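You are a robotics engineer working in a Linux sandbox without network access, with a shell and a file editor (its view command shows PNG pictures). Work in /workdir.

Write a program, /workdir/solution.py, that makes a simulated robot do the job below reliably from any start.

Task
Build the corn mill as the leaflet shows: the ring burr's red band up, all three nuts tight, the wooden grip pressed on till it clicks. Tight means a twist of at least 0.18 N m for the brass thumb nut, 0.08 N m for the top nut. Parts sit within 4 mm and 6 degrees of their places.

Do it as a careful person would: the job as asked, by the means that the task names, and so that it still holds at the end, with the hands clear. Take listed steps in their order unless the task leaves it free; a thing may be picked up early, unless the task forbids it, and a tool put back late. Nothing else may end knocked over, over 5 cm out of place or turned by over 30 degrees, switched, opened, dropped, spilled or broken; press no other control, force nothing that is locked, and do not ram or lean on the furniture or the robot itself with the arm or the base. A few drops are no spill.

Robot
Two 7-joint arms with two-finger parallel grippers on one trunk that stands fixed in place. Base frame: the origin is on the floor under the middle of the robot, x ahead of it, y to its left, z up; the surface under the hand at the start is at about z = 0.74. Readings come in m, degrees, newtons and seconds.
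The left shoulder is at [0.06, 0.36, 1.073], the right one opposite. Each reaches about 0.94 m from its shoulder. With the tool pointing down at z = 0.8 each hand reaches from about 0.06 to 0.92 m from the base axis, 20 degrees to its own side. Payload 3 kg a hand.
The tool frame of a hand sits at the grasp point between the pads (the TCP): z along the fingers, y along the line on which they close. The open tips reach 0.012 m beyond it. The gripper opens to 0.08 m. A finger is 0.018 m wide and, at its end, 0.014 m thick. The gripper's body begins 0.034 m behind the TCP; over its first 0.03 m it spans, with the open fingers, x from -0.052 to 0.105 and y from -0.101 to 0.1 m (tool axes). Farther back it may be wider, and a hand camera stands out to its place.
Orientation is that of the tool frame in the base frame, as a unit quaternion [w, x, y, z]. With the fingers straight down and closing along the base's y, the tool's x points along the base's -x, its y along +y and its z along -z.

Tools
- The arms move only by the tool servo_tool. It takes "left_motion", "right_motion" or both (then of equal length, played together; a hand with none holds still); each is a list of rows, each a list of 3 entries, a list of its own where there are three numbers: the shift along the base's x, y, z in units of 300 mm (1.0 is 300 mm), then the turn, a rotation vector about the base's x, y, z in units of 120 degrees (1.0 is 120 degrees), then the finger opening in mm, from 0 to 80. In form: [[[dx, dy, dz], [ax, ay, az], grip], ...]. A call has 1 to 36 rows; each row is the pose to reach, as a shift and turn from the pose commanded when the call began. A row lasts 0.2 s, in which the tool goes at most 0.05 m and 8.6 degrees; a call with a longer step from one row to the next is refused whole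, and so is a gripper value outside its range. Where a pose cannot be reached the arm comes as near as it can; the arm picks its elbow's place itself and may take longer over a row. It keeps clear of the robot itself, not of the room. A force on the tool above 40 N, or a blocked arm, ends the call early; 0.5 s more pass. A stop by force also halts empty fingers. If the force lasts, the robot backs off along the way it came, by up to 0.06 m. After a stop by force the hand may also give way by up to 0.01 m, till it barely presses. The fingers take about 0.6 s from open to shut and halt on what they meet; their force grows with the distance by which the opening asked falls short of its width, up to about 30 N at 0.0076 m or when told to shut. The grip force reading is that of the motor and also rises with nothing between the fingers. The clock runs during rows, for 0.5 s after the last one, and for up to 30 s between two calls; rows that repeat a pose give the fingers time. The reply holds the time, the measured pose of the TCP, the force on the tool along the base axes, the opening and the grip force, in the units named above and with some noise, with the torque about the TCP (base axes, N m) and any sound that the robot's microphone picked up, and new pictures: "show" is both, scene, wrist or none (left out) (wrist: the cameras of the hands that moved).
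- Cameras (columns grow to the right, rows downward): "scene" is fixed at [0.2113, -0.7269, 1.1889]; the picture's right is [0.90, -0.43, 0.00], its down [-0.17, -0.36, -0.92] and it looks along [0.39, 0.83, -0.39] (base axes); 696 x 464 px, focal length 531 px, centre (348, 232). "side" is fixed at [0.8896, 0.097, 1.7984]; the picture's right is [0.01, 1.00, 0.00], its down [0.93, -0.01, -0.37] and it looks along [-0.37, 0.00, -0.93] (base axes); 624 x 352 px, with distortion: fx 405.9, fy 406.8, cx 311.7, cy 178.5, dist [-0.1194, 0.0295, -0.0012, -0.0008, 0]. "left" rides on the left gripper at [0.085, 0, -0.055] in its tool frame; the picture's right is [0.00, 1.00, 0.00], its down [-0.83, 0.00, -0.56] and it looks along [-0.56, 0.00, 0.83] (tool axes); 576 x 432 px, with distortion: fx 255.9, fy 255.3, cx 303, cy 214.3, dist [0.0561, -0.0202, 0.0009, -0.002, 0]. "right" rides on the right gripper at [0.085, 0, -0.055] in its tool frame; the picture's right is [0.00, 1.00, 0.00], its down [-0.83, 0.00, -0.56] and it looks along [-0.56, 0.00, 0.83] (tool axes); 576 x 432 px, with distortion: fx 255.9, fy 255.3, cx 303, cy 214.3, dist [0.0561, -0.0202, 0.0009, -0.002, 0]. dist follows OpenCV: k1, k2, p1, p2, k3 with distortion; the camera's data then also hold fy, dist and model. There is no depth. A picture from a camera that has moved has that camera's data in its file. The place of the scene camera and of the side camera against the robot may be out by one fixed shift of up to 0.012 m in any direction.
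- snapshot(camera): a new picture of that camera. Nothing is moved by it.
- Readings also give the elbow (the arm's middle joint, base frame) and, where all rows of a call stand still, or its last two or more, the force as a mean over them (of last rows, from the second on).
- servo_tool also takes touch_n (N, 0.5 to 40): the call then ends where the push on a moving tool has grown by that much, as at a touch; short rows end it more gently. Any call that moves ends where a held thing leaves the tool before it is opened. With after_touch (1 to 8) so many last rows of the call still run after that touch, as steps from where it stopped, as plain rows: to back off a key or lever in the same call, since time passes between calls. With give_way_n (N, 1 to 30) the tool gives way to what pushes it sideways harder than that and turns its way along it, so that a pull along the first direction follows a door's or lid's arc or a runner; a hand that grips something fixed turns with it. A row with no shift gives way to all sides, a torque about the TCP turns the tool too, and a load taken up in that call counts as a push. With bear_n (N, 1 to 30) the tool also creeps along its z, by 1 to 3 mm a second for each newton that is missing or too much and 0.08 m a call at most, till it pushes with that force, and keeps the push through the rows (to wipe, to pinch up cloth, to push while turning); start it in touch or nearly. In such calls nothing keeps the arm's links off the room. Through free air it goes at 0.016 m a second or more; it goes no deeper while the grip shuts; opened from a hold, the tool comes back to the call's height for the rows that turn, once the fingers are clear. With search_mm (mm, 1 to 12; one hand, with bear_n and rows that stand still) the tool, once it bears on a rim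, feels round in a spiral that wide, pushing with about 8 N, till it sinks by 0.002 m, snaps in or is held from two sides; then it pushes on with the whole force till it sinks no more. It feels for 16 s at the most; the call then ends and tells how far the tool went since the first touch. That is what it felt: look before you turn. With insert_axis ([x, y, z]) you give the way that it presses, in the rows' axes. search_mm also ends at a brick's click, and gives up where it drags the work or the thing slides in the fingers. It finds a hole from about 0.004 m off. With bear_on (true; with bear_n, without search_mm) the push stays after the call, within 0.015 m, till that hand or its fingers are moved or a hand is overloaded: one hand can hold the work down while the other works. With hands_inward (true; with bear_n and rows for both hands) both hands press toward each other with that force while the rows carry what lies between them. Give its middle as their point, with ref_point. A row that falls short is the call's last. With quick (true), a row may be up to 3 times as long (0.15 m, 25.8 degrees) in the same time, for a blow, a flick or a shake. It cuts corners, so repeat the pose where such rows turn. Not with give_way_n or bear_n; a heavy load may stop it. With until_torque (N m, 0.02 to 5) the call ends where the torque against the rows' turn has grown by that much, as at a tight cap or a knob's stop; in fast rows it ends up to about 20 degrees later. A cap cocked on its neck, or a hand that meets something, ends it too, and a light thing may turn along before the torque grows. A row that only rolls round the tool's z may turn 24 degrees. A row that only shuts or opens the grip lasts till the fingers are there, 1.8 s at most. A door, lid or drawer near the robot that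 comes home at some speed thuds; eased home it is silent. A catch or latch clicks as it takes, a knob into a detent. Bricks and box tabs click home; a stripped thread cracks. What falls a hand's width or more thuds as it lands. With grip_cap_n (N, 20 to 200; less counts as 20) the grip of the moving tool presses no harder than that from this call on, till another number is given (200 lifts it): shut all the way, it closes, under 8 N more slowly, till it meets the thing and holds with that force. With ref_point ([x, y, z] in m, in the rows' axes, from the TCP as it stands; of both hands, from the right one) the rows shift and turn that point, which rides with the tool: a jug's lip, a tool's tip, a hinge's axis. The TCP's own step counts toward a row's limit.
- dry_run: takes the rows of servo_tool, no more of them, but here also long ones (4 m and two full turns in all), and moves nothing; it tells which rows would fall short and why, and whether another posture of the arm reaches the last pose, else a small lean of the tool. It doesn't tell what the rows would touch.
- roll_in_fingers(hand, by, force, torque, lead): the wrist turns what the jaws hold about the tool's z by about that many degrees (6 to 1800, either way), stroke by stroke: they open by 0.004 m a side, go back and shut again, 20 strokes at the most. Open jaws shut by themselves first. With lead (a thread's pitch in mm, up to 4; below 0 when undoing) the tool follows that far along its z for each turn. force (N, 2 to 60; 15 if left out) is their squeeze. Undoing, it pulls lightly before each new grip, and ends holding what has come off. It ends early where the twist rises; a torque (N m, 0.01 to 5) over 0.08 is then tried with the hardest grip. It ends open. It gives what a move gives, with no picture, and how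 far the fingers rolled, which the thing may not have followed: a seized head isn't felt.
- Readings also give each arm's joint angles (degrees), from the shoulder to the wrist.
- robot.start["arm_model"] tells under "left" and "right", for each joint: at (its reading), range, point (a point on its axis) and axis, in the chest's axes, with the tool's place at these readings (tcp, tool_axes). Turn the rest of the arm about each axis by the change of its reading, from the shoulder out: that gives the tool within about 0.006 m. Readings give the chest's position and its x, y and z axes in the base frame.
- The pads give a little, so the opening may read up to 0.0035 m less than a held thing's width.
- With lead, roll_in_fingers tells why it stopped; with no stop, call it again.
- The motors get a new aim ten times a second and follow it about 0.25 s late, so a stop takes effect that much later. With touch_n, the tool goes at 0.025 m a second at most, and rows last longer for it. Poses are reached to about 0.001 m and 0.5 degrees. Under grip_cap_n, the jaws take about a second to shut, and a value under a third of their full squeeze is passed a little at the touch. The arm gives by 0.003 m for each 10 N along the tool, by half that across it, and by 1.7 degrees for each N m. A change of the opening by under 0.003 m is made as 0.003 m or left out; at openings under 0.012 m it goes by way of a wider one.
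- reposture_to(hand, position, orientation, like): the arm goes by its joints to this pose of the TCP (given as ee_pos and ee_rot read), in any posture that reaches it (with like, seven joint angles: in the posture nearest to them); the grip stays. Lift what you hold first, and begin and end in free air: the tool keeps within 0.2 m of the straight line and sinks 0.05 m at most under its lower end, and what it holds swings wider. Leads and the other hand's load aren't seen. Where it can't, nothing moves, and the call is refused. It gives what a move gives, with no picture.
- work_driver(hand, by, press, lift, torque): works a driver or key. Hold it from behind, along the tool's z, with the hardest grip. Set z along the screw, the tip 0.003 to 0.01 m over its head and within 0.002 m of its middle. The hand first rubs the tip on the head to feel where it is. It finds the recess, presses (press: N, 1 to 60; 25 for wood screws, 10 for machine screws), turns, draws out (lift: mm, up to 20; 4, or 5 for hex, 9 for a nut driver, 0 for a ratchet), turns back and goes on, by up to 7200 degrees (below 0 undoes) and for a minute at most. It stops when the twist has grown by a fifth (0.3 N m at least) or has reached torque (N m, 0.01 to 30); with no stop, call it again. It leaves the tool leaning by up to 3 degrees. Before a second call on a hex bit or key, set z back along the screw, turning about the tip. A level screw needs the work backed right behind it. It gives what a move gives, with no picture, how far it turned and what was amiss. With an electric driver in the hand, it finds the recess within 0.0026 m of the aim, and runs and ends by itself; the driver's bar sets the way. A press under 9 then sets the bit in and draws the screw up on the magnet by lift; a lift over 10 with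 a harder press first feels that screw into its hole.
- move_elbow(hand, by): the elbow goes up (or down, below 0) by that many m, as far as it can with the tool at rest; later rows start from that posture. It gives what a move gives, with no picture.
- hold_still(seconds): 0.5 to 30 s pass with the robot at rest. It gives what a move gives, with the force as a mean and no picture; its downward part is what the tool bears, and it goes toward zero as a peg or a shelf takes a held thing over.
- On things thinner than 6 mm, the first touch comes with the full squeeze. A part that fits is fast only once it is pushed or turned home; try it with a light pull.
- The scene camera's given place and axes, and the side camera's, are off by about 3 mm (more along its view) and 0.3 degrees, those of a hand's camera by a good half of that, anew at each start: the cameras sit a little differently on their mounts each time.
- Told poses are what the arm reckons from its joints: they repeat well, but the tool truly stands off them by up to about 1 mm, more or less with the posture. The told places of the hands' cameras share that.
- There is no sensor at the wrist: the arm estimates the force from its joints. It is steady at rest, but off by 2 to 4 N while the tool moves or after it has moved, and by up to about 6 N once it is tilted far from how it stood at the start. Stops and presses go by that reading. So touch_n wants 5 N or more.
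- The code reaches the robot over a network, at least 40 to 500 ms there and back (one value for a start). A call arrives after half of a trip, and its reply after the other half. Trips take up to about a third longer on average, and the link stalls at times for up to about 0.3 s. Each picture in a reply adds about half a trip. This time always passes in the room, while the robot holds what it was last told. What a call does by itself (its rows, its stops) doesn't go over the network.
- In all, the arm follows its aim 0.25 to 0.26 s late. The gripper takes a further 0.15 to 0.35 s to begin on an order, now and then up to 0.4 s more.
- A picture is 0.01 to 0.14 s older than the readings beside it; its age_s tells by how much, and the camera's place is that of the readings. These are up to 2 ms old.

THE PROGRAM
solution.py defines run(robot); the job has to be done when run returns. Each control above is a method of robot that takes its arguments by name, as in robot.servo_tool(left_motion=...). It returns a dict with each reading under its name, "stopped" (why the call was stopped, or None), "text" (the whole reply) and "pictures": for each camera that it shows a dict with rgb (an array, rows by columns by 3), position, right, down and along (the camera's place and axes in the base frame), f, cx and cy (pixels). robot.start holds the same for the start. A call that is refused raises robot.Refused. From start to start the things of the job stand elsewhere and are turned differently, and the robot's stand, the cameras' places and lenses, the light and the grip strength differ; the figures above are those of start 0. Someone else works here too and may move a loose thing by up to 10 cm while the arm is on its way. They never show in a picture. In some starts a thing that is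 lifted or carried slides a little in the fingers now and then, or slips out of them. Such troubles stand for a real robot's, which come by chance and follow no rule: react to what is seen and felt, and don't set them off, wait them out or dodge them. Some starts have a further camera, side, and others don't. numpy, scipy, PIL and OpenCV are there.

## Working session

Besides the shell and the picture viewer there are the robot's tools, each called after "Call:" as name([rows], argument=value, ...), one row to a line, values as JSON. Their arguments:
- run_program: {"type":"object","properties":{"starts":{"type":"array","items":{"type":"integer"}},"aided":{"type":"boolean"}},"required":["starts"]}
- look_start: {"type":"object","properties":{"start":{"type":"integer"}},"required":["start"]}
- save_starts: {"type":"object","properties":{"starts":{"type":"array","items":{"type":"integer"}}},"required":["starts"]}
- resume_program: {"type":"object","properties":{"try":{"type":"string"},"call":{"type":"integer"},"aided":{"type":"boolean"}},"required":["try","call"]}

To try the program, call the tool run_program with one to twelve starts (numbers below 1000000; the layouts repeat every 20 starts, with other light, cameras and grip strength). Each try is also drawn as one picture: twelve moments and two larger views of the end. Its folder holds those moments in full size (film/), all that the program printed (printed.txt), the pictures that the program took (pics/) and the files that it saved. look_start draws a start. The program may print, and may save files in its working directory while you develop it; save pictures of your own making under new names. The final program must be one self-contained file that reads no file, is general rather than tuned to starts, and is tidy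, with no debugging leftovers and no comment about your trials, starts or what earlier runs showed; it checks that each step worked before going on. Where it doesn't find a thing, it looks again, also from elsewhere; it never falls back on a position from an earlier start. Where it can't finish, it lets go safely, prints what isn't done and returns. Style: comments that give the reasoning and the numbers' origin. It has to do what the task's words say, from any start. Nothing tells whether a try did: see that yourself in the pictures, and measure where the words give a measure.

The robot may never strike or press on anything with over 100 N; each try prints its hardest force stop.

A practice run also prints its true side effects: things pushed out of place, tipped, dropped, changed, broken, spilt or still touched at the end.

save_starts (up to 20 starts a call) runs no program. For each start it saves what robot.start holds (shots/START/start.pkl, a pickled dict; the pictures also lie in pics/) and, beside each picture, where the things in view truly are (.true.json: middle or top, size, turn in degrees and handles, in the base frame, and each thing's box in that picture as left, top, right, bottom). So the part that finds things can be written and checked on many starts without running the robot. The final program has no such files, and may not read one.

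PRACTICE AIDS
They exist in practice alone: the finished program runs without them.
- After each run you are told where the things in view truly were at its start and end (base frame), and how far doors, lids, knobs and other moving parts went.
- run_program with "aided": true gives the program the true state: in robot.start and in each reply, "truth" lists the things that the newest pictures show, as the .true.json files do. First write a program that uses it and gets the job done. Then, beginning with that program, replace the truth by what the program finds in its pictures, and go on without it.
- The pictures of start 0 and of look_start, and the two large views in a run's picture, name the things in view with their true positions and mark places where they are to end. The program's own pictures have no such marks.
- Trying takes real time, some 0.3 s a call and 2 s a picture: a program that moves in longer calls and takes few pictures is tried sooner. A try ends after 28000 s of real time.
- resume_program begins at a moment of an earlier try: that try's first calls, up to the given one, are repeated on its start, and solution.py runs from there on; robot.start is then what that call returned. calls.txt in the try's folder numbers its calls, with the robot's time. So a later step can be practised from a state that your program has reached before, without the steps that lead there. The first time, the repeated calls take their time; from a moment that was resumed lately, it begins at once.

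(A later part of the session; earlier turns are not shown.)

```bash
cd /workdir && cat src/c_arms.py src/d_planner.py
```

```text
# ---------------------------------------------------------------- the arms

class Kinematics:
    """One arm's geometry, from the axes that the robot tells. Joint angles are in radians; all works on batches."""

    def __init__(self, model, chest):
        self.at = np.radians(model["at"])
        self.low, self.high = np.radians(model["range"]).T
        self.points = np.array(model["point"]) + chest
        self.axes = unit(np.array(model["axis"], float))
        self.cross = np.array([np.cross(np.eye(3), axis) for axis in self.axes])
        self.tool = moved(np.eye(4), np.array(model["tcp"]) + chest)
        self.tool[:3, :3] = Rotation.from_matrix(np.array(model["tool_axes"]).T).as_matrix()

    def chain(self, joints):
        """The tool's pose, and each joint's point and axis."""
        angle = (np.atleast_2d(joints) - self.at)[..., None, None]
        steps = np.tile(np.eye(4), angle.shape[:2] + (1, 1))
        steps[..., :3, :3] += np.sin(angle) * self.cross + (1 - np.cos(angle)) * (self.cross @ self.cross)
        steps[..., :3, 3] = self.points - (steps[..., :3, :3] @ self.points[..., None])[..., 0]
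        for joint in range(1, 7):
            steps[:, joint] = steps[:, joint - 1] @ steps[:, joint]
        points = (steps[..., :3, :3] @ self.points[..., None])[..., 0] + steps[..., :3, 3]
        return steps[:, 6] @ self.tool, points, (steps[..., :3, :3] @ self.axes[..., None])[..., 0]

    def jacobian(self, joints):
        """The tool's pose and how it follows the joints; a radian of turn weighs like 0.3 m."""
        tool, points, axes = self.chain(joints)
        return tool, np.concatenate([np.cross(axes, tool[:, None, :3, 3] - points), 0.3 * axes], 2).transpose(0, 2, 1)

    def solve(self, poses, seeds, rounds=25, relax=0.0):
        """Damped least squares. With relax, the spare freedom takes the joints off their limits."""
        joints = np.array(seeds, float)
        middle, half = (self.high + self.low) / 2, (self.high - self.low) / 2
        for count in range(rounds):
            tool, jacobian = self.jacobian(joints)
            twist = Rotation.from_matrix(poses[:, :3, :3] @ tool[:, :3, :3].transpose(0, 2, 1)).as_rotvec()
            error = np.c_[poses[:, :3, 3] - tool[:, :3, 3], 0.3 * twist]
            wish = -((joints - middle) / half) ** 7 * relax * (count < rounds - 6)
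            rest = error[..., None] - jacobian @ wish[..., None]
            back = jacobian.transpose(0, 2, 1)
            change = wish + (back @ np.linalg.solve(jacobian @ back + 1e-4 * np.eye(6), rest))[..., 0]
            change /= np.maximum(1, np.abs(change).max(1) / 0.35)[:, None]
            joints = np.clip(joints + change, self.low, self.high)
        return joints, np.linalg.norm(error, axis=1) < 1 * MM

    def strain(self, joints):
        """How awkward postures are: near a joint's limit, a singularity or the arm's own links. About 0 is easy."""
        joints = np.atleast_2d(joints)
        room = np.degrees(np.minimum(joints - self.low, self.high - joints))
        tool, jacobian = self.jacobian(joints)
        weakest = np.linalg.svd(jacobian, compute_uv=False)[:, -1]
        return ((np.maximum(0, 1 - room / 22) ** 2).sum(1) * 6 + np.maximum(0, 1 - weakest / 0.09) ** 2 * 8
                + 0.35 * joints[:, 2] ** 2 + 0.2 * joints[:, 4] ** 2)

    def postures(self, poses):
        """The easiest posture for each pose and its strain (infinite where there is none)."""
        poses = np.array(poses)
        away = poses[:, :3, 3] - self.points[0]
        bearing = np.arctan2(away[:, 1], away[:, 0]) * np.sign(self.axes[0, 2])
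        # The search starts with the elbow up or swung to either side, and the last joint wound either way.
        seeds = np.radians([[swing, 15, -swing, 130, 0, 45, roll] for swing in (0, -55, 55) for roll in (-140, 40)])
        seeds = (seeds[:, None] + bearing[:, None] * np.eye(7)[0]).reshape(-1, 7)
        joints, reached = self.solve(np.tile(poses, (6, 1, 1)), np.clip(seeds, self.low, self.high), 45, 0.5)
        strain = np.where(reached, self.strain(joints), np.inf).reshape(6, -1)
        best, index = strain.argmin(0), np.arange(len(poses))
        return joints.reshape(6, -1, 7)[best, index], strain[best, index]

    def links(self, joints):
        """Centres of the balls that wrap the arm from its shoulder to its wrist."""
        points = self.chain(joints)[1]
        share = np.linspace(0, 1, 6)[:, None]
        return np.concatenate([points[:, None, a] + share * (points[:, None, b] - points[:, None, a])
                               for a, b in ((1, 2), (3, 4))], 1)


class Arm:
    """One arm with its hand. All moves are worked out from the measured pose."""

    def __init__(self, robot, side, readings):
        self.robot, self.side, self.readings = robot, side, readings
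        self.kinematics = Kinematics(robot.start["arm_model"][side], np.array(robot.start["chest position"]))
        self.grip = 80.0  # the opening asked for, mm
        self.held = None  # the part in the fingers
        self.in_hand = None  # its pose in the tool's axes

    def reading(self, name):
        return np.array(self.readings[f"{self.side}_{name}"], float)

    @property
    def pose(self):
        pose = moved(np.eye(4), self.reading("ee_pos"))
        pose[:3, :3] = Rotation.from_quat(np.roll(self.reading("ee_rot"), -1)).as_matrix()
        return pose

    @property
    def joints(self):
        return np.radians(self.reading("joint angles"))

    @property
    def opening(self):
        return float(self.reading("gripper_width")) / MM

    def call(self, control, **arguments):
        reply = getattr(self.robot, control)(**arguments)
        self.readings.update(reply)
        return reply

    def servo(self, rows, **options):
        """Rows of (shift in m, rotation vector in degrees). Tells why the call was stopped, if it was."""
        motion = [[list(offset / 0.3), list(twist / 120), float(self.grip)] for offset, twist in rows]
        return self.call("servo_tool", **{f"{self.side}_motion": motion}, **options)["stopped"]

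    def move(self, target, step=40.0, **options):
        """Goes straight to a pose, by `step` mm a row (0.2 s)."""
        offset, twist = target[:3, 3] - self.pose[:3, 3], rotation_between(self.pose, target)
        count = max(1, math.ceil(max(np.linalg.norm(offset) / MM / step, np.linalg.norm(twist) / min(8, step))))
        for done in range(0, count, 36):
            shares = np.arange(1, min(36, count - done) + 1) / count
            stopped = self.servo([(offset * share, twist * share) for share in shares], **options)
            if stopped:
                return stopped
        return None

    def stay(self, rows=1, **options):
        return self.servo([(np.zeros(3), np.zeros(3))] * rows, **options)

    def set_grip(self, opening, **options):
        self.grip = min(80.0, opening)
        self.stay(2, **options)

    def reposture(self, joints):
        pose = self.kinematics.chain(joints)[0][0]
        orientation = np.roll(Rotation.from_matrix(pose[:3, :3]).as_quat(), 1)
        return self.call("reposture_to", hand=self.side, position=list(pose[:3, 3]), orientation=list(orientation),
                         like=list(np.degrees(joints)))["stopped"]


# ---------------------------------------------------------------- what stands where, and ways among it

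class Trouble(Exception):
    """A step didn't work; the message says how."""


@dataclass(eq=False)
class Thing:
    name: str
    shape: Shape
    tint: tuple = None  # see Picture.tints
    symmetry: float = 0  # after how many degrees about its axis it looks the same again; 0 if it is round
    pose: np.ndarray = None  # None while its place isn't known
    fitted: bool = False


FAR = 40 * MM  # clearances beyond this are all the same
LINK_RADIUS = 75 * MM


def apart(shape, pose, other, other_pose):
    """Distance between two shapes, up to FAR."""
    relative = inverse(other_pose) @ pose
    middle = apply(relative, shape.middle)
    if np.linalg.norm(middle - np.clip(middle, other.low, other.high)) > shape.radius + FAR:
        return FAR
    return min(other.nearest(apply(relative, shape.outline), FAR),
               shape.nearest(apply(inverse(relative), other.outline), FAR))


class Planner:
    """Clearances in the room, and travel by ways that keep them."""

    def __init__(self, arms, things):
        self.arms, self.things = arms, things

    def standing(self, ignore=()):
        carried = [arm.held for arm in self.arms]
        return [t for t in self.things if t.pose is not None and t not in ignore and t not in carried]

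    def room(self, shape, pose, ignore=()):
        """Distance of a shape from the nearest thing."""
        return min([FAR] + [apart(shape, pose, t.shape, t.pose) for t in self.standing(ignore)])

    @staticmethod
    def height(shape, pose):
        return (shape.outline @ pose[2, :3]).min() + pose[2, 3] - TABLE

    def link_room(self, arm, joints):
        """Distance of the arm's links from the table and the things, and of its hand from its own column."""
        balls = arm.kinematics.links(joints)[0]
        nearest = [t.shape.nearest(apply(inverse(t.pose), balls), LINK_RADIUS + FAR) for t in self.standing()]
        column = np.linspace(balls[0] - [0, 0, 0.33], balls[0], 6)
        own = hand_shape(80).nearest(apply(inverse(arm.kinematics.chain(joints)[0][0]), column), LINK_RADIUS + FAR)
        return min(nearest + [own, balls[:, 2].min() - TABLE]) - LINK_RADIUS

    def other_arm_room(self, arm, joints):
        """Distance from the other arm; each hand counts as two balls of 0.13 m."""
        def balls(which, angles):
            hand = apply(which.kinematics.chain(angles)[0][0], np.array([[0.01, 0, -0.06], [0, 0, -0.16]]))
            return np.vstack([which.kinematics.links(angles)[0], hand]), np.r_[np.full(12, LINK_RADIUS), 0.13, 0.13]
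        other = next(a for a in self.arms if a is not arm)
        (mine, my_radii), (its, its_radii) = balls(arm, joints), balls(other, other.joints)
        return (np.linalg.norm(mine[:, None] - its, axis=2) - my_radii[:, None] - its_radii).min()

    def travel_room(self, arm, joints):
        """The least clearance of the whole arm with its load."""
        tool = arm.kinematics.chain(joints)[0][0]
        shapes = [(hand_shape(round(arm.opening)), tool)] + ([(arm.held.shape, tool @ arm.in_hand)] if arm.held else [])
        return min([self.link_room(arm, joints), self.other_arm_room(arm, joints)]
                   + [min(self.room(*placed), self.height(*placed)) for placed in shapes])

    def passable(self, arm, start, end, end_rooms):
        """Can the joints turn evenly from one posture to another?

        25 mm of room are asked, except near ends that have less themselves.
        """
        count = 3 + int(np.abs(end - start).max() / math.radians(4))
        path = np.linspace(start, end, count)
        places = arm.kinematics.chain(path)[0][:, :3, 3]
        for index in sorted(range(1, count - 1), key=lambda i: -(i & -i)):  # coarse steps first
            asked = min(0.7 * room + 0.08 * np.linalg.norm(places[index] - at)
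                        for room, at in zip(end_rooms, places[[0, -1]]))
            if self.travel_room(arm, path[index]) < min(asked, 25 * MM):
                return False
        return True

    def hops(self, arm, start, end):
        """The robot turns its joints evenly only if the tool stays near the straight line, so long ways are halved."""
        places = arm.kinematics.chain(np.linspace(start, end, 9))[0][:, :3, 3]
        bulge = np.linalg.norm(places - np.linspace(places[0], places[-1], 9), axis=1).max()
        sink = min(places[0, 2], places[-1, 2]) - places[:, 2].min()
        if bulge < 0.12 and sink < 0.03 and np.abs(end - start).max() < math.radians(200):
            return [end]
        return self.hops(arm, start, (start + end) / 2) + self.hops(arm, (start + end) / 2, end)

    @staticmethod
    def ladder(arm, joints):
        """Postures with the tool higher and higher over its place, or as near to that as the arm gets."""
        kinematics = arm.kinematics
        pose, rungs = kinematics.chain(joints)[0][0], [joints]
        for rise in np.arange(0.05, max(0.06, TABLE + 0.45 - pose[2, 3]), 0.06):
            joints = kinematics.solve(moved(pose, UP * rise)[None], joints[None], 10)[0][0]
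            rungs.append(np.clip(joints, kinematics.low + 0.08, kinematics.high - 0.08))
        return rungs

    def route(self, arm, goal):
        """The shortest free way to a posture, by the ladders over both ends and their middle.

        Only the links on what is so far the shortest way get checked.
        """
        start = arm.joints
        ladders = [self.ladder(arm, joints) for joints in (start, goal, (start + goal) / 2)]
        nodes = np.array([start, goal] + [rung for ladder in ladders for rung in ladder[1:]])
        rooms = np.array([self.travel_room(arm, joints) for joints in nodes])
        usable = (rooms > np.clip(0.7 * rooms[:2].min(), 0, 25 * MM)) | (np.arange(len(nodes)) < 2)
        nodes, rooms = nodes[usable], rooms[usable]
        lengths = np.abs(nodes[:, None] - nodes).max(2) + 0.7  # each hop also takes time to start and stop
        checked = set()
        while True:
            total, previous = dijkstra(lengths, indices=1, return_predecessors=True)
            if np.isinf(total[0]):
                return None
            path = [0]
            while path[-1] != 1:
                path.append(previous[path[-1]])
            for a, b in zip(path, path[1:]):
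                if (a, b) not in checked and not self.passable(arm, nodes[a], nodes[b], rooms[[a, b]]):
                    lengths[a, b] = lengths[b, a] = np.inf
                    break
                checked.add((a, b))
            else:
                return [hop for a, b in zip(path, path[1:]) for hop in self.hops(arm, nodes[a], nodes[b])]

    def travel(self, arm, goal):
        route = self.route(arm, goal)
        if route is None:
            raise Trouble(f"no free way for the {arm.side} arm")
        for joints in route:
            try:
                stopped = arm.reposture(joints)
            except arm.robot.Refused as refusal:
                raise Trouble(f"the {arm.side} arm can't go there") from refusal
            if stopped:
                raise Trouble(f"the {arm.side} arm was stopped on its way: {stopped}")

    def park(self, arm):
        """Takes an arm out to its own side, where the other one never needs to go."""
        sign = 1 if arm.side == "left" else -1
        pose = moved(hand_down(45 * sign), [0.30, 0.70 * sign, 1.15])
        if gap(arm.pose, pose) > 0.02:
            self.travel(arm, arm.kinematics.postures([pose])[0][0])

    def make_way(self, arm):
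        for other in self.arms:
            if other is not arm:
                self.park(other)

    def postures_along(self, arm, ways):
        """For each way of tool poses: the posture at its first pose, and the highest strain along it."""
        kinematics = arm.kinematics
        results = []
        # Near the shoulder a posture may serve one end of a way only, so it is sought from both ends.
        for poses in (ways, ways[:, ::-1]):
            joints, strain = kinematics.postures(poses[:, 0])
            ends = [joints]
            for step in range(1, poses.shape[1]):
                joints, reached = kinematics.solve(poses[:, step], ends[-1], 12)
                smooth = reached & (np.abs(joints - ends[-1]).max(1) < math.radians(40))
                strain = np.where(smooth, np.maximum(strain, kinematics.strain(joints)), np.inf)
                ends.append(joints)
            results.append((ends[0 if poses is ways else -1], strain))
        (forward, forward_strain), (backward, backward_strain) = results
        return (np.where((backward_strain < forward_strain)[:, None], backward, forward),
                np.minimum(forward_strain, backward_strain))

    def way_cost(self, way, opening, ignore):
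        """What it costs to pass close by things: nothing from 12 mm of room on, and no way under 1.5 mm."""
        hand, room = hand_shape(round(opening)), FAR
        if self.height(hand, way[-1]) < 1 * MM:
            return np.inf
        for start, end in zip(way[::-1], way[-2::-1]):
            for share in np.linspace(0, 1, 2 + int(gap(start, end) / (25 * MM))):
                room = min(room, self.room(hand, between(start, end, share), ignore))
                if room < 1.5 * MM:
                    return np.inf
        return 8 * max(0.0, 1 - room / (12 * MM)) ** 2

    def options(self, arms, ways, opening, ignore=()):
        """The ways that an arm can go, as (cost, arm, number of the way, first posture), the cheapest first."""
        costs = np.array([self.way_cost(way, opening, ignore) for way in ways])
        free, found = np.flatnonzero(costs < np.inf), []
        for arm in arms if len(free) else ():
            postures, strains = self.postures_along(arm, np.array(ways)[free])
            found += [(costs[number] + strain + 0.1 * np.abs(joints - arm.joints).max(), arm, number, joints)
                      for number, joints, strain in zip(free, postures, strains)
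                      if strain < np.inf and self.link_room(arm, joints) > 0]
        return sorted(found, key=lambda option: option[0])
```

```bash
cd /workdir && cat src/e_fit.py src/f_eyes.py
```

```text
# ---------------------------------------------------------------- pictures, and shapes fitted to their edges

class Picture:
    """A camera's picture. `covers` lists (shape, pose) of what may stand between the camera and a thing."""

    def __init__(self, shot, pose, covers=()):
        self.rgb = shot["rgb"].astype(np.float32)
        self.pose, self.eye, self.covers = pose, pose[:3, 3], list(covers)
        # The told centre counts from the frame's corner, the arrays from the middle of the first pixel.
        self.lens = np.array([[shot["f"], 0, shot["cx"] - 0.5], [0, shot.get("fy", shot["f"]), shot["cy"] - 0.5],
                              [0, 0, 1]])
        self.distortion = np.array(shot.get("dist", np.zeros(5)), float)
        self.size = np.array(self.rgb.shape[1::-1])
        self.spread = {}

    def project(self, points):
        local = (points - self.eye) @ self.pose[:3, :3]
        depth = np.maximum(local[..., 2], 1e-3)
        x, y = local[..., 0] / depth, local[..., 1] / depth
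        k1, k2, p1, p2, k3 = self.distortion
        r2 = np.minimum(x * x + y * y, 3)  # far outside the picture the lens model would fold back
        scale = 1 + r2 * (k1 + r2 * (k2 + r2 * k3))
        bent = np.stack([x * scale + 2 * p1 * x * y + p2 * (r2 + 2 * x * x),
                         y * scale + 2 * p2 * x * y + p1 * (r2 + 2 * y * y)], -1)
        return bent * np.diag(self.lens)[:2] + self.lens[:2, 2]

    def on_plane(self, pixels, height):
        """Where the pixels' rays meet a level plane."""
        flat = cv2.undistortPoints(np.array(pixels, float).reshape(-1, 1, 2), self.lens, self.distortion)[:, 0]
        rays = np.c_[flat, np.ones(len(flat))] @ self.pose[:3, :3].T
        return self.eye + rays * (height - self.eye[2]) / np.minimum(rays[:, 2:], -1e-3)

    def pixel_size(self, point):
        return np.linalg.norm(point - self.eye) / self.lens[0, 0]

    def shows(self, points, covers=()):
        """Which points lie in the frame with nothing in front of them."""
        pixels = self.project(points)
        seen = ((pixels > 4) & (pixels < self.size - 5)).all(1) & ((points - self.eye) @ self.pose[:3, 2] > 0.02)
        for shape, pose in [*self.covers, *covers]:
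            back = inverse(pose)
            seen[seen] = ~shape.hides(apply(back, points[seen]), apply(back, self.eye), 1 * MM)
        return seen

    @staticmethod
    def sample(image, pixels):
        flat = pixels.reshape(-1, pixels.shape[-2], 2).astype(np.float32)
        found = cv2.remap(image, flat, None, cv2.INTER_LINEAR, borderMode=cv2.BORDER_REPLICATE)
        return found.reshape(pixels.shape[:-1] + image.shape[2:])

    def painted(self, placed):
        """The pixels that some (shape, pose) cover, each of their solids taken as convex."""
        mask = np.zeros(self.rgb.shape[:2], np.uint8)
        for shape, pose in placed:
            for points in shape.hulls:
                points = apply(pose, points)
                points = points[(points - self.eye) @ self.pose[:3, 2] > 0.01]
                if len(points):
                    cv2.fillConvexPoly(mask, cv2.convexHull(np.rint(self.project(points)).astype(np.int32)), 1)
        return cv2.dilate(mask, np.ones((5, 5), np.uint8)) > 0

    @cached_property
    def ground(self):
        """For each pixel the point of the table's plane behind it."""
        pixels = np.indices(self.size).T
        return self.on_plane(pixels, TABLE).reshape(self.rgb.shape)

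    @cached_property
    def tints(self):
        """log(red / green) and log(blue / green) of each pixel: its colour without its brightness."""
        logs = np.log(cv2.GaussianBlur(self.rgb, (0, 0), 1) + 8)
        return logs[..., ::2] - logs[..., 1:2]

    @cached_property
    def slopes(self):
        """The change of colour per pixel, to the right and downward, as a share of the brightness thereabouts."""
        smooth = cv2.GaussianBlur(self.rgb, (0, 0), 0.6)
        level = cv2.GaussianBlur(self.rgb.mean(2), (0, 0), 5)[..., None] + 40
        return [cv2.Scharr(smooth, -1, *way, scale=1 / 32) / level for way in ((1, 0), (0, 1))]

    def contrast(self, pixels, normals):
        """How strongly an edge with that normal shows at the pixels; an edge that runs otherwise counts for nothing."""
        right, down = (self.sample(slope, pixels) for slope in self.slopes)
        across = np.linalg.norm(right * normals[..., :1] + down * normals[..., 1:], axis=-1)
        along = np.linalg.norm(right * normals[..., 1:] - down * normals[..., :1], axis=-1)
        return across, across > 2 * along

    @cached_property
    def ridges(self):
        """The sharp edges, thinned to lines, with strengths up to 255, sorted into eight maps by their direction."""
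        right, down = self.slopes
        angle = 0.5 * np.arctan2(2 * (right * down).sum(2), (right * right - down * down).sum(2))
        size = np.sqrt((right * right + down * down).sum(2))
        grid, normal = np.indices(size.shape)[::-1].transpose(1, 2, 0), np.stack([np.cos(angle), np.sin(angle)], -1)
        crest = size >= np.maximum(self.sample(size, grid + normal), self.sample(size, grid - normal))
        strength = np.where(crest, clarity(size), 0)
        off = np.abs(wrap(np.degrees(angle) - 22.5 * np.arange(8)[:, None, None], 180))
        return (255 * strength * np.clip((33 - off) / 15, 0, 1)).astype(np.uint8)

    def nearness(self, radius):
        """`ridges`, spread so that an edge still counts half at `radius` pixels from it."""
        if radius not in self.spread:
            kernel = cv2.getStructuringElement(cv2.MORPH_ELLIPSE, (2 * radius + 1,) * 2)
            maps = [cv2.GaussianBlur(cv2.dilate(ridge, kernel), (0, 0), 0.6 * radius) for ridge in self.ridges]
            self.spread[radius] = np.array(maps)
        return self.spread[radius]


def clarity(contrast):
    """0 for the slopes of grain and soft shadows, toward 1 for the edges of things."""
    return contrast ** 2 / (contrast ** 2 + 0.04 ** 2)


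class Outline:
    """The edges of a shape that a picture should show while the shape is near the given pose."""

    def __init__(self, picture, shape, pose, covers=(), spacing=3.0):
        self.picture = picture
        step = 0.7 * spacing * picture.pixel_size(apply(pose, shape.middle))
        eye = apply(inverse(pose), picture.eye)
        edges = shape.edges(eye, step)
        # Edges that point away from the camera are thinned out, so that each pixel of an edge counts alike.
        ends = picture.project(apply(pose, np.stack([edges[:, :3], edges[:, :3] + step * edges[:, 3:]])))
        lengths = np.minimum(np.linalg.norm(ends[1] - ends[0], axis=1) / spacing, 1)
        edges = edges[np.diff(np.floor(np.cumsum(lengths)), prepend=0) > 0]
        edges = edges[picture.shows(apply(pose, edges[:, :3]), covers)]
        self.edges = edges[~shape.hides(edges[:, :3], eye, -0.1 * MM)]

    def __len__(self):
        return len(self.edges)

    def draw(self, pose):
        """The edges' pixels and normals in the picture."""
        pixels = self.picture.project(apply(pose, self.edges[:, :3]))
        ahead = self.picture.project(apply(pose, self.edges[:, :3] + 0.1 * MM * self.edges[:, 3:]))
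        return pixels, unit(ahead - pixels)[:, ::-1] * [1, -1]

    def find(self, pose, reach):
        """For each point the offset (pixels) along its normal to the likeliest edge, and how clear that edge is."""
        pixels, normals = self.draw(pose)
        steps = np.arange(-reach - 0.5, reach + 0.6, 0.5)
        across, straight = self.picture.contrast(pixels[:, None] + steps[:, None] * normals[:, None], normals[:, None])
        before, here, after = across[:, :-2], across[:, 1:-1], across[:, 2:]
        clear = clarity(here) * ((here >= before) & (here > after) & straight[:, 1:-1])
        best = np.arange(len(pixels)), (clear * np.exp(-(steps[1:-1] / reach) ** 2)).argmax(1)
        bend = np.minimum(before[best] - 2 * here[best] + after[best], -1e-9)
        return steps[1:-1][best[1]] + np.clip(0.25 * (before[best] - after[best]) / bend, -0.25, 0.25), clear[best]


def nudged(pose, change, frame):
    """The pose, shifted (mm) and turned (degrees) by six numbers along and about the axes of a frame."""
    step = shift(*change[:3])
    step[:3, :3] = Rotation.from_rotvec(change[3:], degrees=True).as_matrix()
    return frame @ step @ inverse(frame) @ pose


@dataclass
class Fit:
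    pose: np.ndarray
    support: float  # the share of the expected edges that the pictures do show
    points: int  # how many edge points were expected


def fit(shape, pose, pictures, spread, covers=(), frame=None, prior=None, reaches=(4, 3, 2, 1.5, 1.5)):
    """Moves a shape till its edges lie on those in the pictures.

    `spread` tells how far (mm, degrees) it may well be from `prior` along and about each axis of `frame`, 0 for not
    at all. Both are the first pose unless they are given.
    """
    prior = pose if prior is None else prior
    frame = prior if frame is None else frame
    spread = np.array(spread, float)
    free = np.flatnonzero(spread)
    offset = inverse(frame) @ pose @ inverse(prior) @ frame
    change = np.r_[offset[:3, 3] / MM, Rotation.from_matrix(offset[:3, :3]).as_rotvec(degrees=True)]
    for count, reach in enumerate(reaches):
        if count % 3 == 0:
            outlines = [o for o in (Outline(picture, shape, pose, covers) for picture in pictures) if len(o)]
            if not outlines:
                return Fit(pose, 0.0, 0)
        slopes = []
        for outline in outlines:
            pixels, normals = outline.draw(pose)
            tried = [outline.draw(nudged(prior, change + 0.05 * np.eye(6)[axis], frame))[0] for axis in free]
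            slopes.append((((np.array(tried) - pixels) / 0.05) * normals).sum(2).T)
        slopes = np.vstack(slopes)
        offsets, clear = np.hstack([outline.find(pose, reach) for outline in outlines])
        step = np.zeros(len(free))
        for width in (reach, reach / 2, reach / 3):
            # Neighbouring points err alike, so each weighs as if it were good to 2 pixels only.
            weights = clear / (1 + ((offsets - slopes @ step) / width) ** 2) ** 2 / 2 ** 2
            step = np.linalg.solve((slopes.T * weights) @ slopes + np.diag(spread[free] ** -2),
                                   (slopes.T * weights) @ offsets - change[free] / spread[free] ** 2)
        change[free] += step
        pose = nudged(prior, change, frame)
    return Fit(pose, float(np.mean(clear * np.exp(-((offsets - slopes @ step) / 1.2) ** 2))), len(clear))


def scan(shape, pose, pictures, reach, step, yaws=(0,), covers=(), axes=np.eye(3)[:2]):
    """Tries a shape all over a grid (mm, along two axes) and at several yaws. Gives the pose that meets most edges."""
    steps = np.arange(-round(reach / step), round(reach / step) + 1) * step * MM
    offsets = np.stack(np.meshgrid(steps, steps), -1).reshape(-1, 2) @ axes
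    offsets = offsets[np.linalg.norm(offsets, axis=1) < (reach + step / 2) * MM]
    scores, drawn_at = [], None
    for yaw in yaws:
        turned = spun(pose, yaw, apply(pose, shape.middle))
        if drawn_at is None or abs(yaw - drawn_at) > 20:
            outlines = [o for o in (Outline(picture, shape, turned, covers, 5) for picture in pictures) if len(o)]
            drawn_at = yaw
        total = np.zeros(len(offsets))
        for outline in outlines:
            picture, middle = outline.picture, apply(turned, shape.middle)
            maps = picture.nearness(max(1, round(0.6 * step * MM / picture.pixel_size(middle))))
            pixels, normals = outline.draw(turned)
            way = np.rint(np.arctan2(normals[:, 1], normals[:, 0]) / (np.pi / 8)).astype(int) % 8
            points = apply(turned, outline.edges[:, :3])
            slopes = np.stack([picture.project(points + MM * axis) - pixels for axis in np.eye(3)]) / MM
            places = pixels + (offsets @ slopes.reshape(3, -1)).reshape(len(offsets), -1, 2)
            places = np.clip(places + 0.5, 0, picture.size - 1).astype(int)
            total += maps[way, places[..., 1], places[..., 0]].sum(1)
        scores.append(total / (10 + sum(map(len, outlines))))
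    yaw, offset = np.unravel_index(np.argmax(scores), np.shape(scores))
    return moved(spun(pose, yaws[yaw], apply(pose, shape.middle)), offsets[offset])


# ---------------------------------------------------------------- finding things

def likeness(tints, tint):
    """How like a tint others are, from 0 to 1. Glare and shade change a colour's depth far more than its hue."""
    depth = math.hypot(*tint)
    along, across = np.moveaxis((tints - tint) @ np.array([[tint[0], -tint[1]], [tint[1], tint[0]]]) / depth, -1, 0)
    return np.exp(-0.5 * ((along / (0.1 + 0.3 * depth)) ** 2 + (across / (0.09 + 0.08 * depth)) ** 2))


def find_table(pictures):
    """The low and high corner of the work top, which stands square to the robot.

    Each pixel votes for or against its place, by whether it has the commonest colour before the robot.
    """
    places, votes = [], []
    for picture in pictures:
        free = ~picture.painted(picture.covers)[::3, ::3]
        ground, tints = picture.ground[::3, ::3][free], picture.tints[::3, ::3][free]
        middle = (np.abs(ground[:, :2] - [0.55, 0]) < [0.2, 0.5]).all(1)
        if middle.sum() > 500:
            places.append(ground[:, :2])
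            votes.append(np.linalg.norm(tints - np.median(tints[middle], 0), axis=1) < 0.11)
    places, votes = np.vstack(places), np.concatenate(votes)
    bounds = np.arange(-1.2, 1.4, 0.005)
    corners = np.array([[0.4, -0.45], [0.7, 0.45]])
    for axis in (1, 0):
        band = (places[:, 1 - axis] > corners[0, 1 - axis]) & (places[:, 1 - axis] < corners[1, 1 - axis])
        ayes, count = (np.histogram(places[chosen, axis], bounds)[0] for chosen in (band & votes, band))
        balance = np.r_[0, np.cumsum(ayes / np.maximum(count, 1) - 0.3)]
        end = np.argmax(balance - np.minimum.accumulate(balance))
        corners[:, axis] = bounds[np.argmin(balance[:end])], bounds[end]
    return corners


class Eyes:
    """The hands' cameras, and the places of the things as they show them."""

    def __init__(self, robot, arms, things):
        self.robot, self.things = robot, things
        self.table = None
        self.mounts = {}
        for arm in arms:
            shot = robot.start["pictures"][arm.side]
            told = moved(np.eye(4), shot["position"])
            told[:3, :3] = Rotation.from_matrix(np.array([shot["right"], shot["down"], shot["along"]]).T).as_matrix()
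            self.mounts[arm] = inverse(arm.pose) @ told

    def look(self, arm):
        shot = arm.call("snapshot", camera=arm.side)["pictures"][arm.side]
        return Picture(shot, arm.pose @ self.mounts[arm], [(finger_shape(round(arm.opening)), arm.pose)])

    def covers(self, thing, pose):
        """The other things that are near enough to hide a part of this one."""
        return [(t.shape, t.pose) for t in self.things if t is not thing and t.pose is not None and t.tint
                and gap(t.pose, pose) < t.shape.radius + thing.shape.radius + 0.15]

    def measure(self, thing, pose, pictures, reach, yaws=(0,)):
        """Fits a thing that stands on the table within `reach` mm of a pose."""
        covers = self.covers(thing, pose)
        while True:
            pose = scan(thing.shape, pose, pictures, reach, reach / 6, yaws, covers)
            if reach < 12:
                break
            reach, yaws = reach / 3, np.linspace(-1, 1, 5) * np.ptp(yaws) / len(yaws) if len(yaws) > 1 else (0,)
        found = fit(thing.shape, pose, pictures, (5, 5, 0, 0, 0, 5 if thing.symmetry else 0), covers,
                    frame=moved(np.eye(4), apply(pose, thing.shape.middle)))
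        inside, tints = apply(found.pose, thing.shape.inside), []
        for picture in pictures:
            seen = inside[picture.shows(inside, covers)]
            if len(seen):
                tints.append(picture.sample(picture.tints, picture.project(seen)))
        found.support *= likeness(np.median(np.vstack(tints), 0), thing.tint) ** 0.5 if tints else 0
        return found

    def spots(self, thing, pictures, masks):
        """Where the pictures show the thing's colour together with sharp edges, the likeliest places first."""
        found = []
        for picture, mask in zip(pictures, masks):
            size = thing.shape.radius / (picture.eye[2] - TABLE) * picture.lens[0, 0]
            colour, edges = (cv2.GaussianBlur(cv2.resize(image * mask, None, fx=0.25, fy=0.25,
                                                         interpolation=cv2.INTER_AREA), (0, 0), 0.4 * size / 4)
                             for image in (likeness(picture.tints, thing.tint), picture.ridges.max(0) / 255))
            weight = colour * np.sqrt(edges * size)
            peaks = np.argwhere((weight == ndimage.maximum_filter(weight, size / 4 + 2)) & (weight > 0.15))
            if len(peaks):
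                places = picture.on_plane(peaks[:, ::-1] * 4 + 1.5, TABLE + thing.shape.middle[2])
                found += zip(weight[tuple(peaks.T)], places)
        kept = []
        for _, place in sorted(found, key=lambda spot: -spot[0]):
            if all(np.linalg.norm(place - other) > 0.4 * thing.shape.radius + 5 * MM for other in kept):
                kept.append(place)
        return kept

    def search(self, wanted, pictures, tries):
        """Gives things a place on the table: the best match of all first, and no two in one place."""
        masks = []
        for picture in pictures:
            known = [(t.shape, t.pose) for t in self.things if t.pose is not None and t.tint]
            on_top = ((picture.ground[..., :2] > self.table[0] + 0.005)
                      & (picture.ground[..., :2] < self.table[1] + [0.3, 0] * np.array(wanted[0].shape is LEAFLET) - 0.005)).all(2)
            masks.append(on_top & ~picture.painted(known + picture.covers))
        matches = []
        for thing in wanted:
            shape = thing.shape
            reach = 0.4 * shape.radius / MM + 6
            yaws = np.arange(0, thing.symmetry, 7.5) if thing.symmetry else (0,)
            for place in self.spots(thing, pictures, masks)[:tries]:
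                pose = moved(np.eye(4), place - shape.middle)
                matches.append((self.measure(thing, pose, pictures, reach, yaws), thing))
        self.matches = matches
        for found, thing in sorted(matches, key=lambda match: -match[0].support):
            if thing.pose is None and found.support > 0.3 and found.points > 12 and all(
                    apart(thing.shape, found.pose, t.shape, t.pose) > -1 * MM and gap(found.pose, t.pose) > 12 * MM
                    for t in self.things if t.pose is not None):
                thing.pose = found.pose
```

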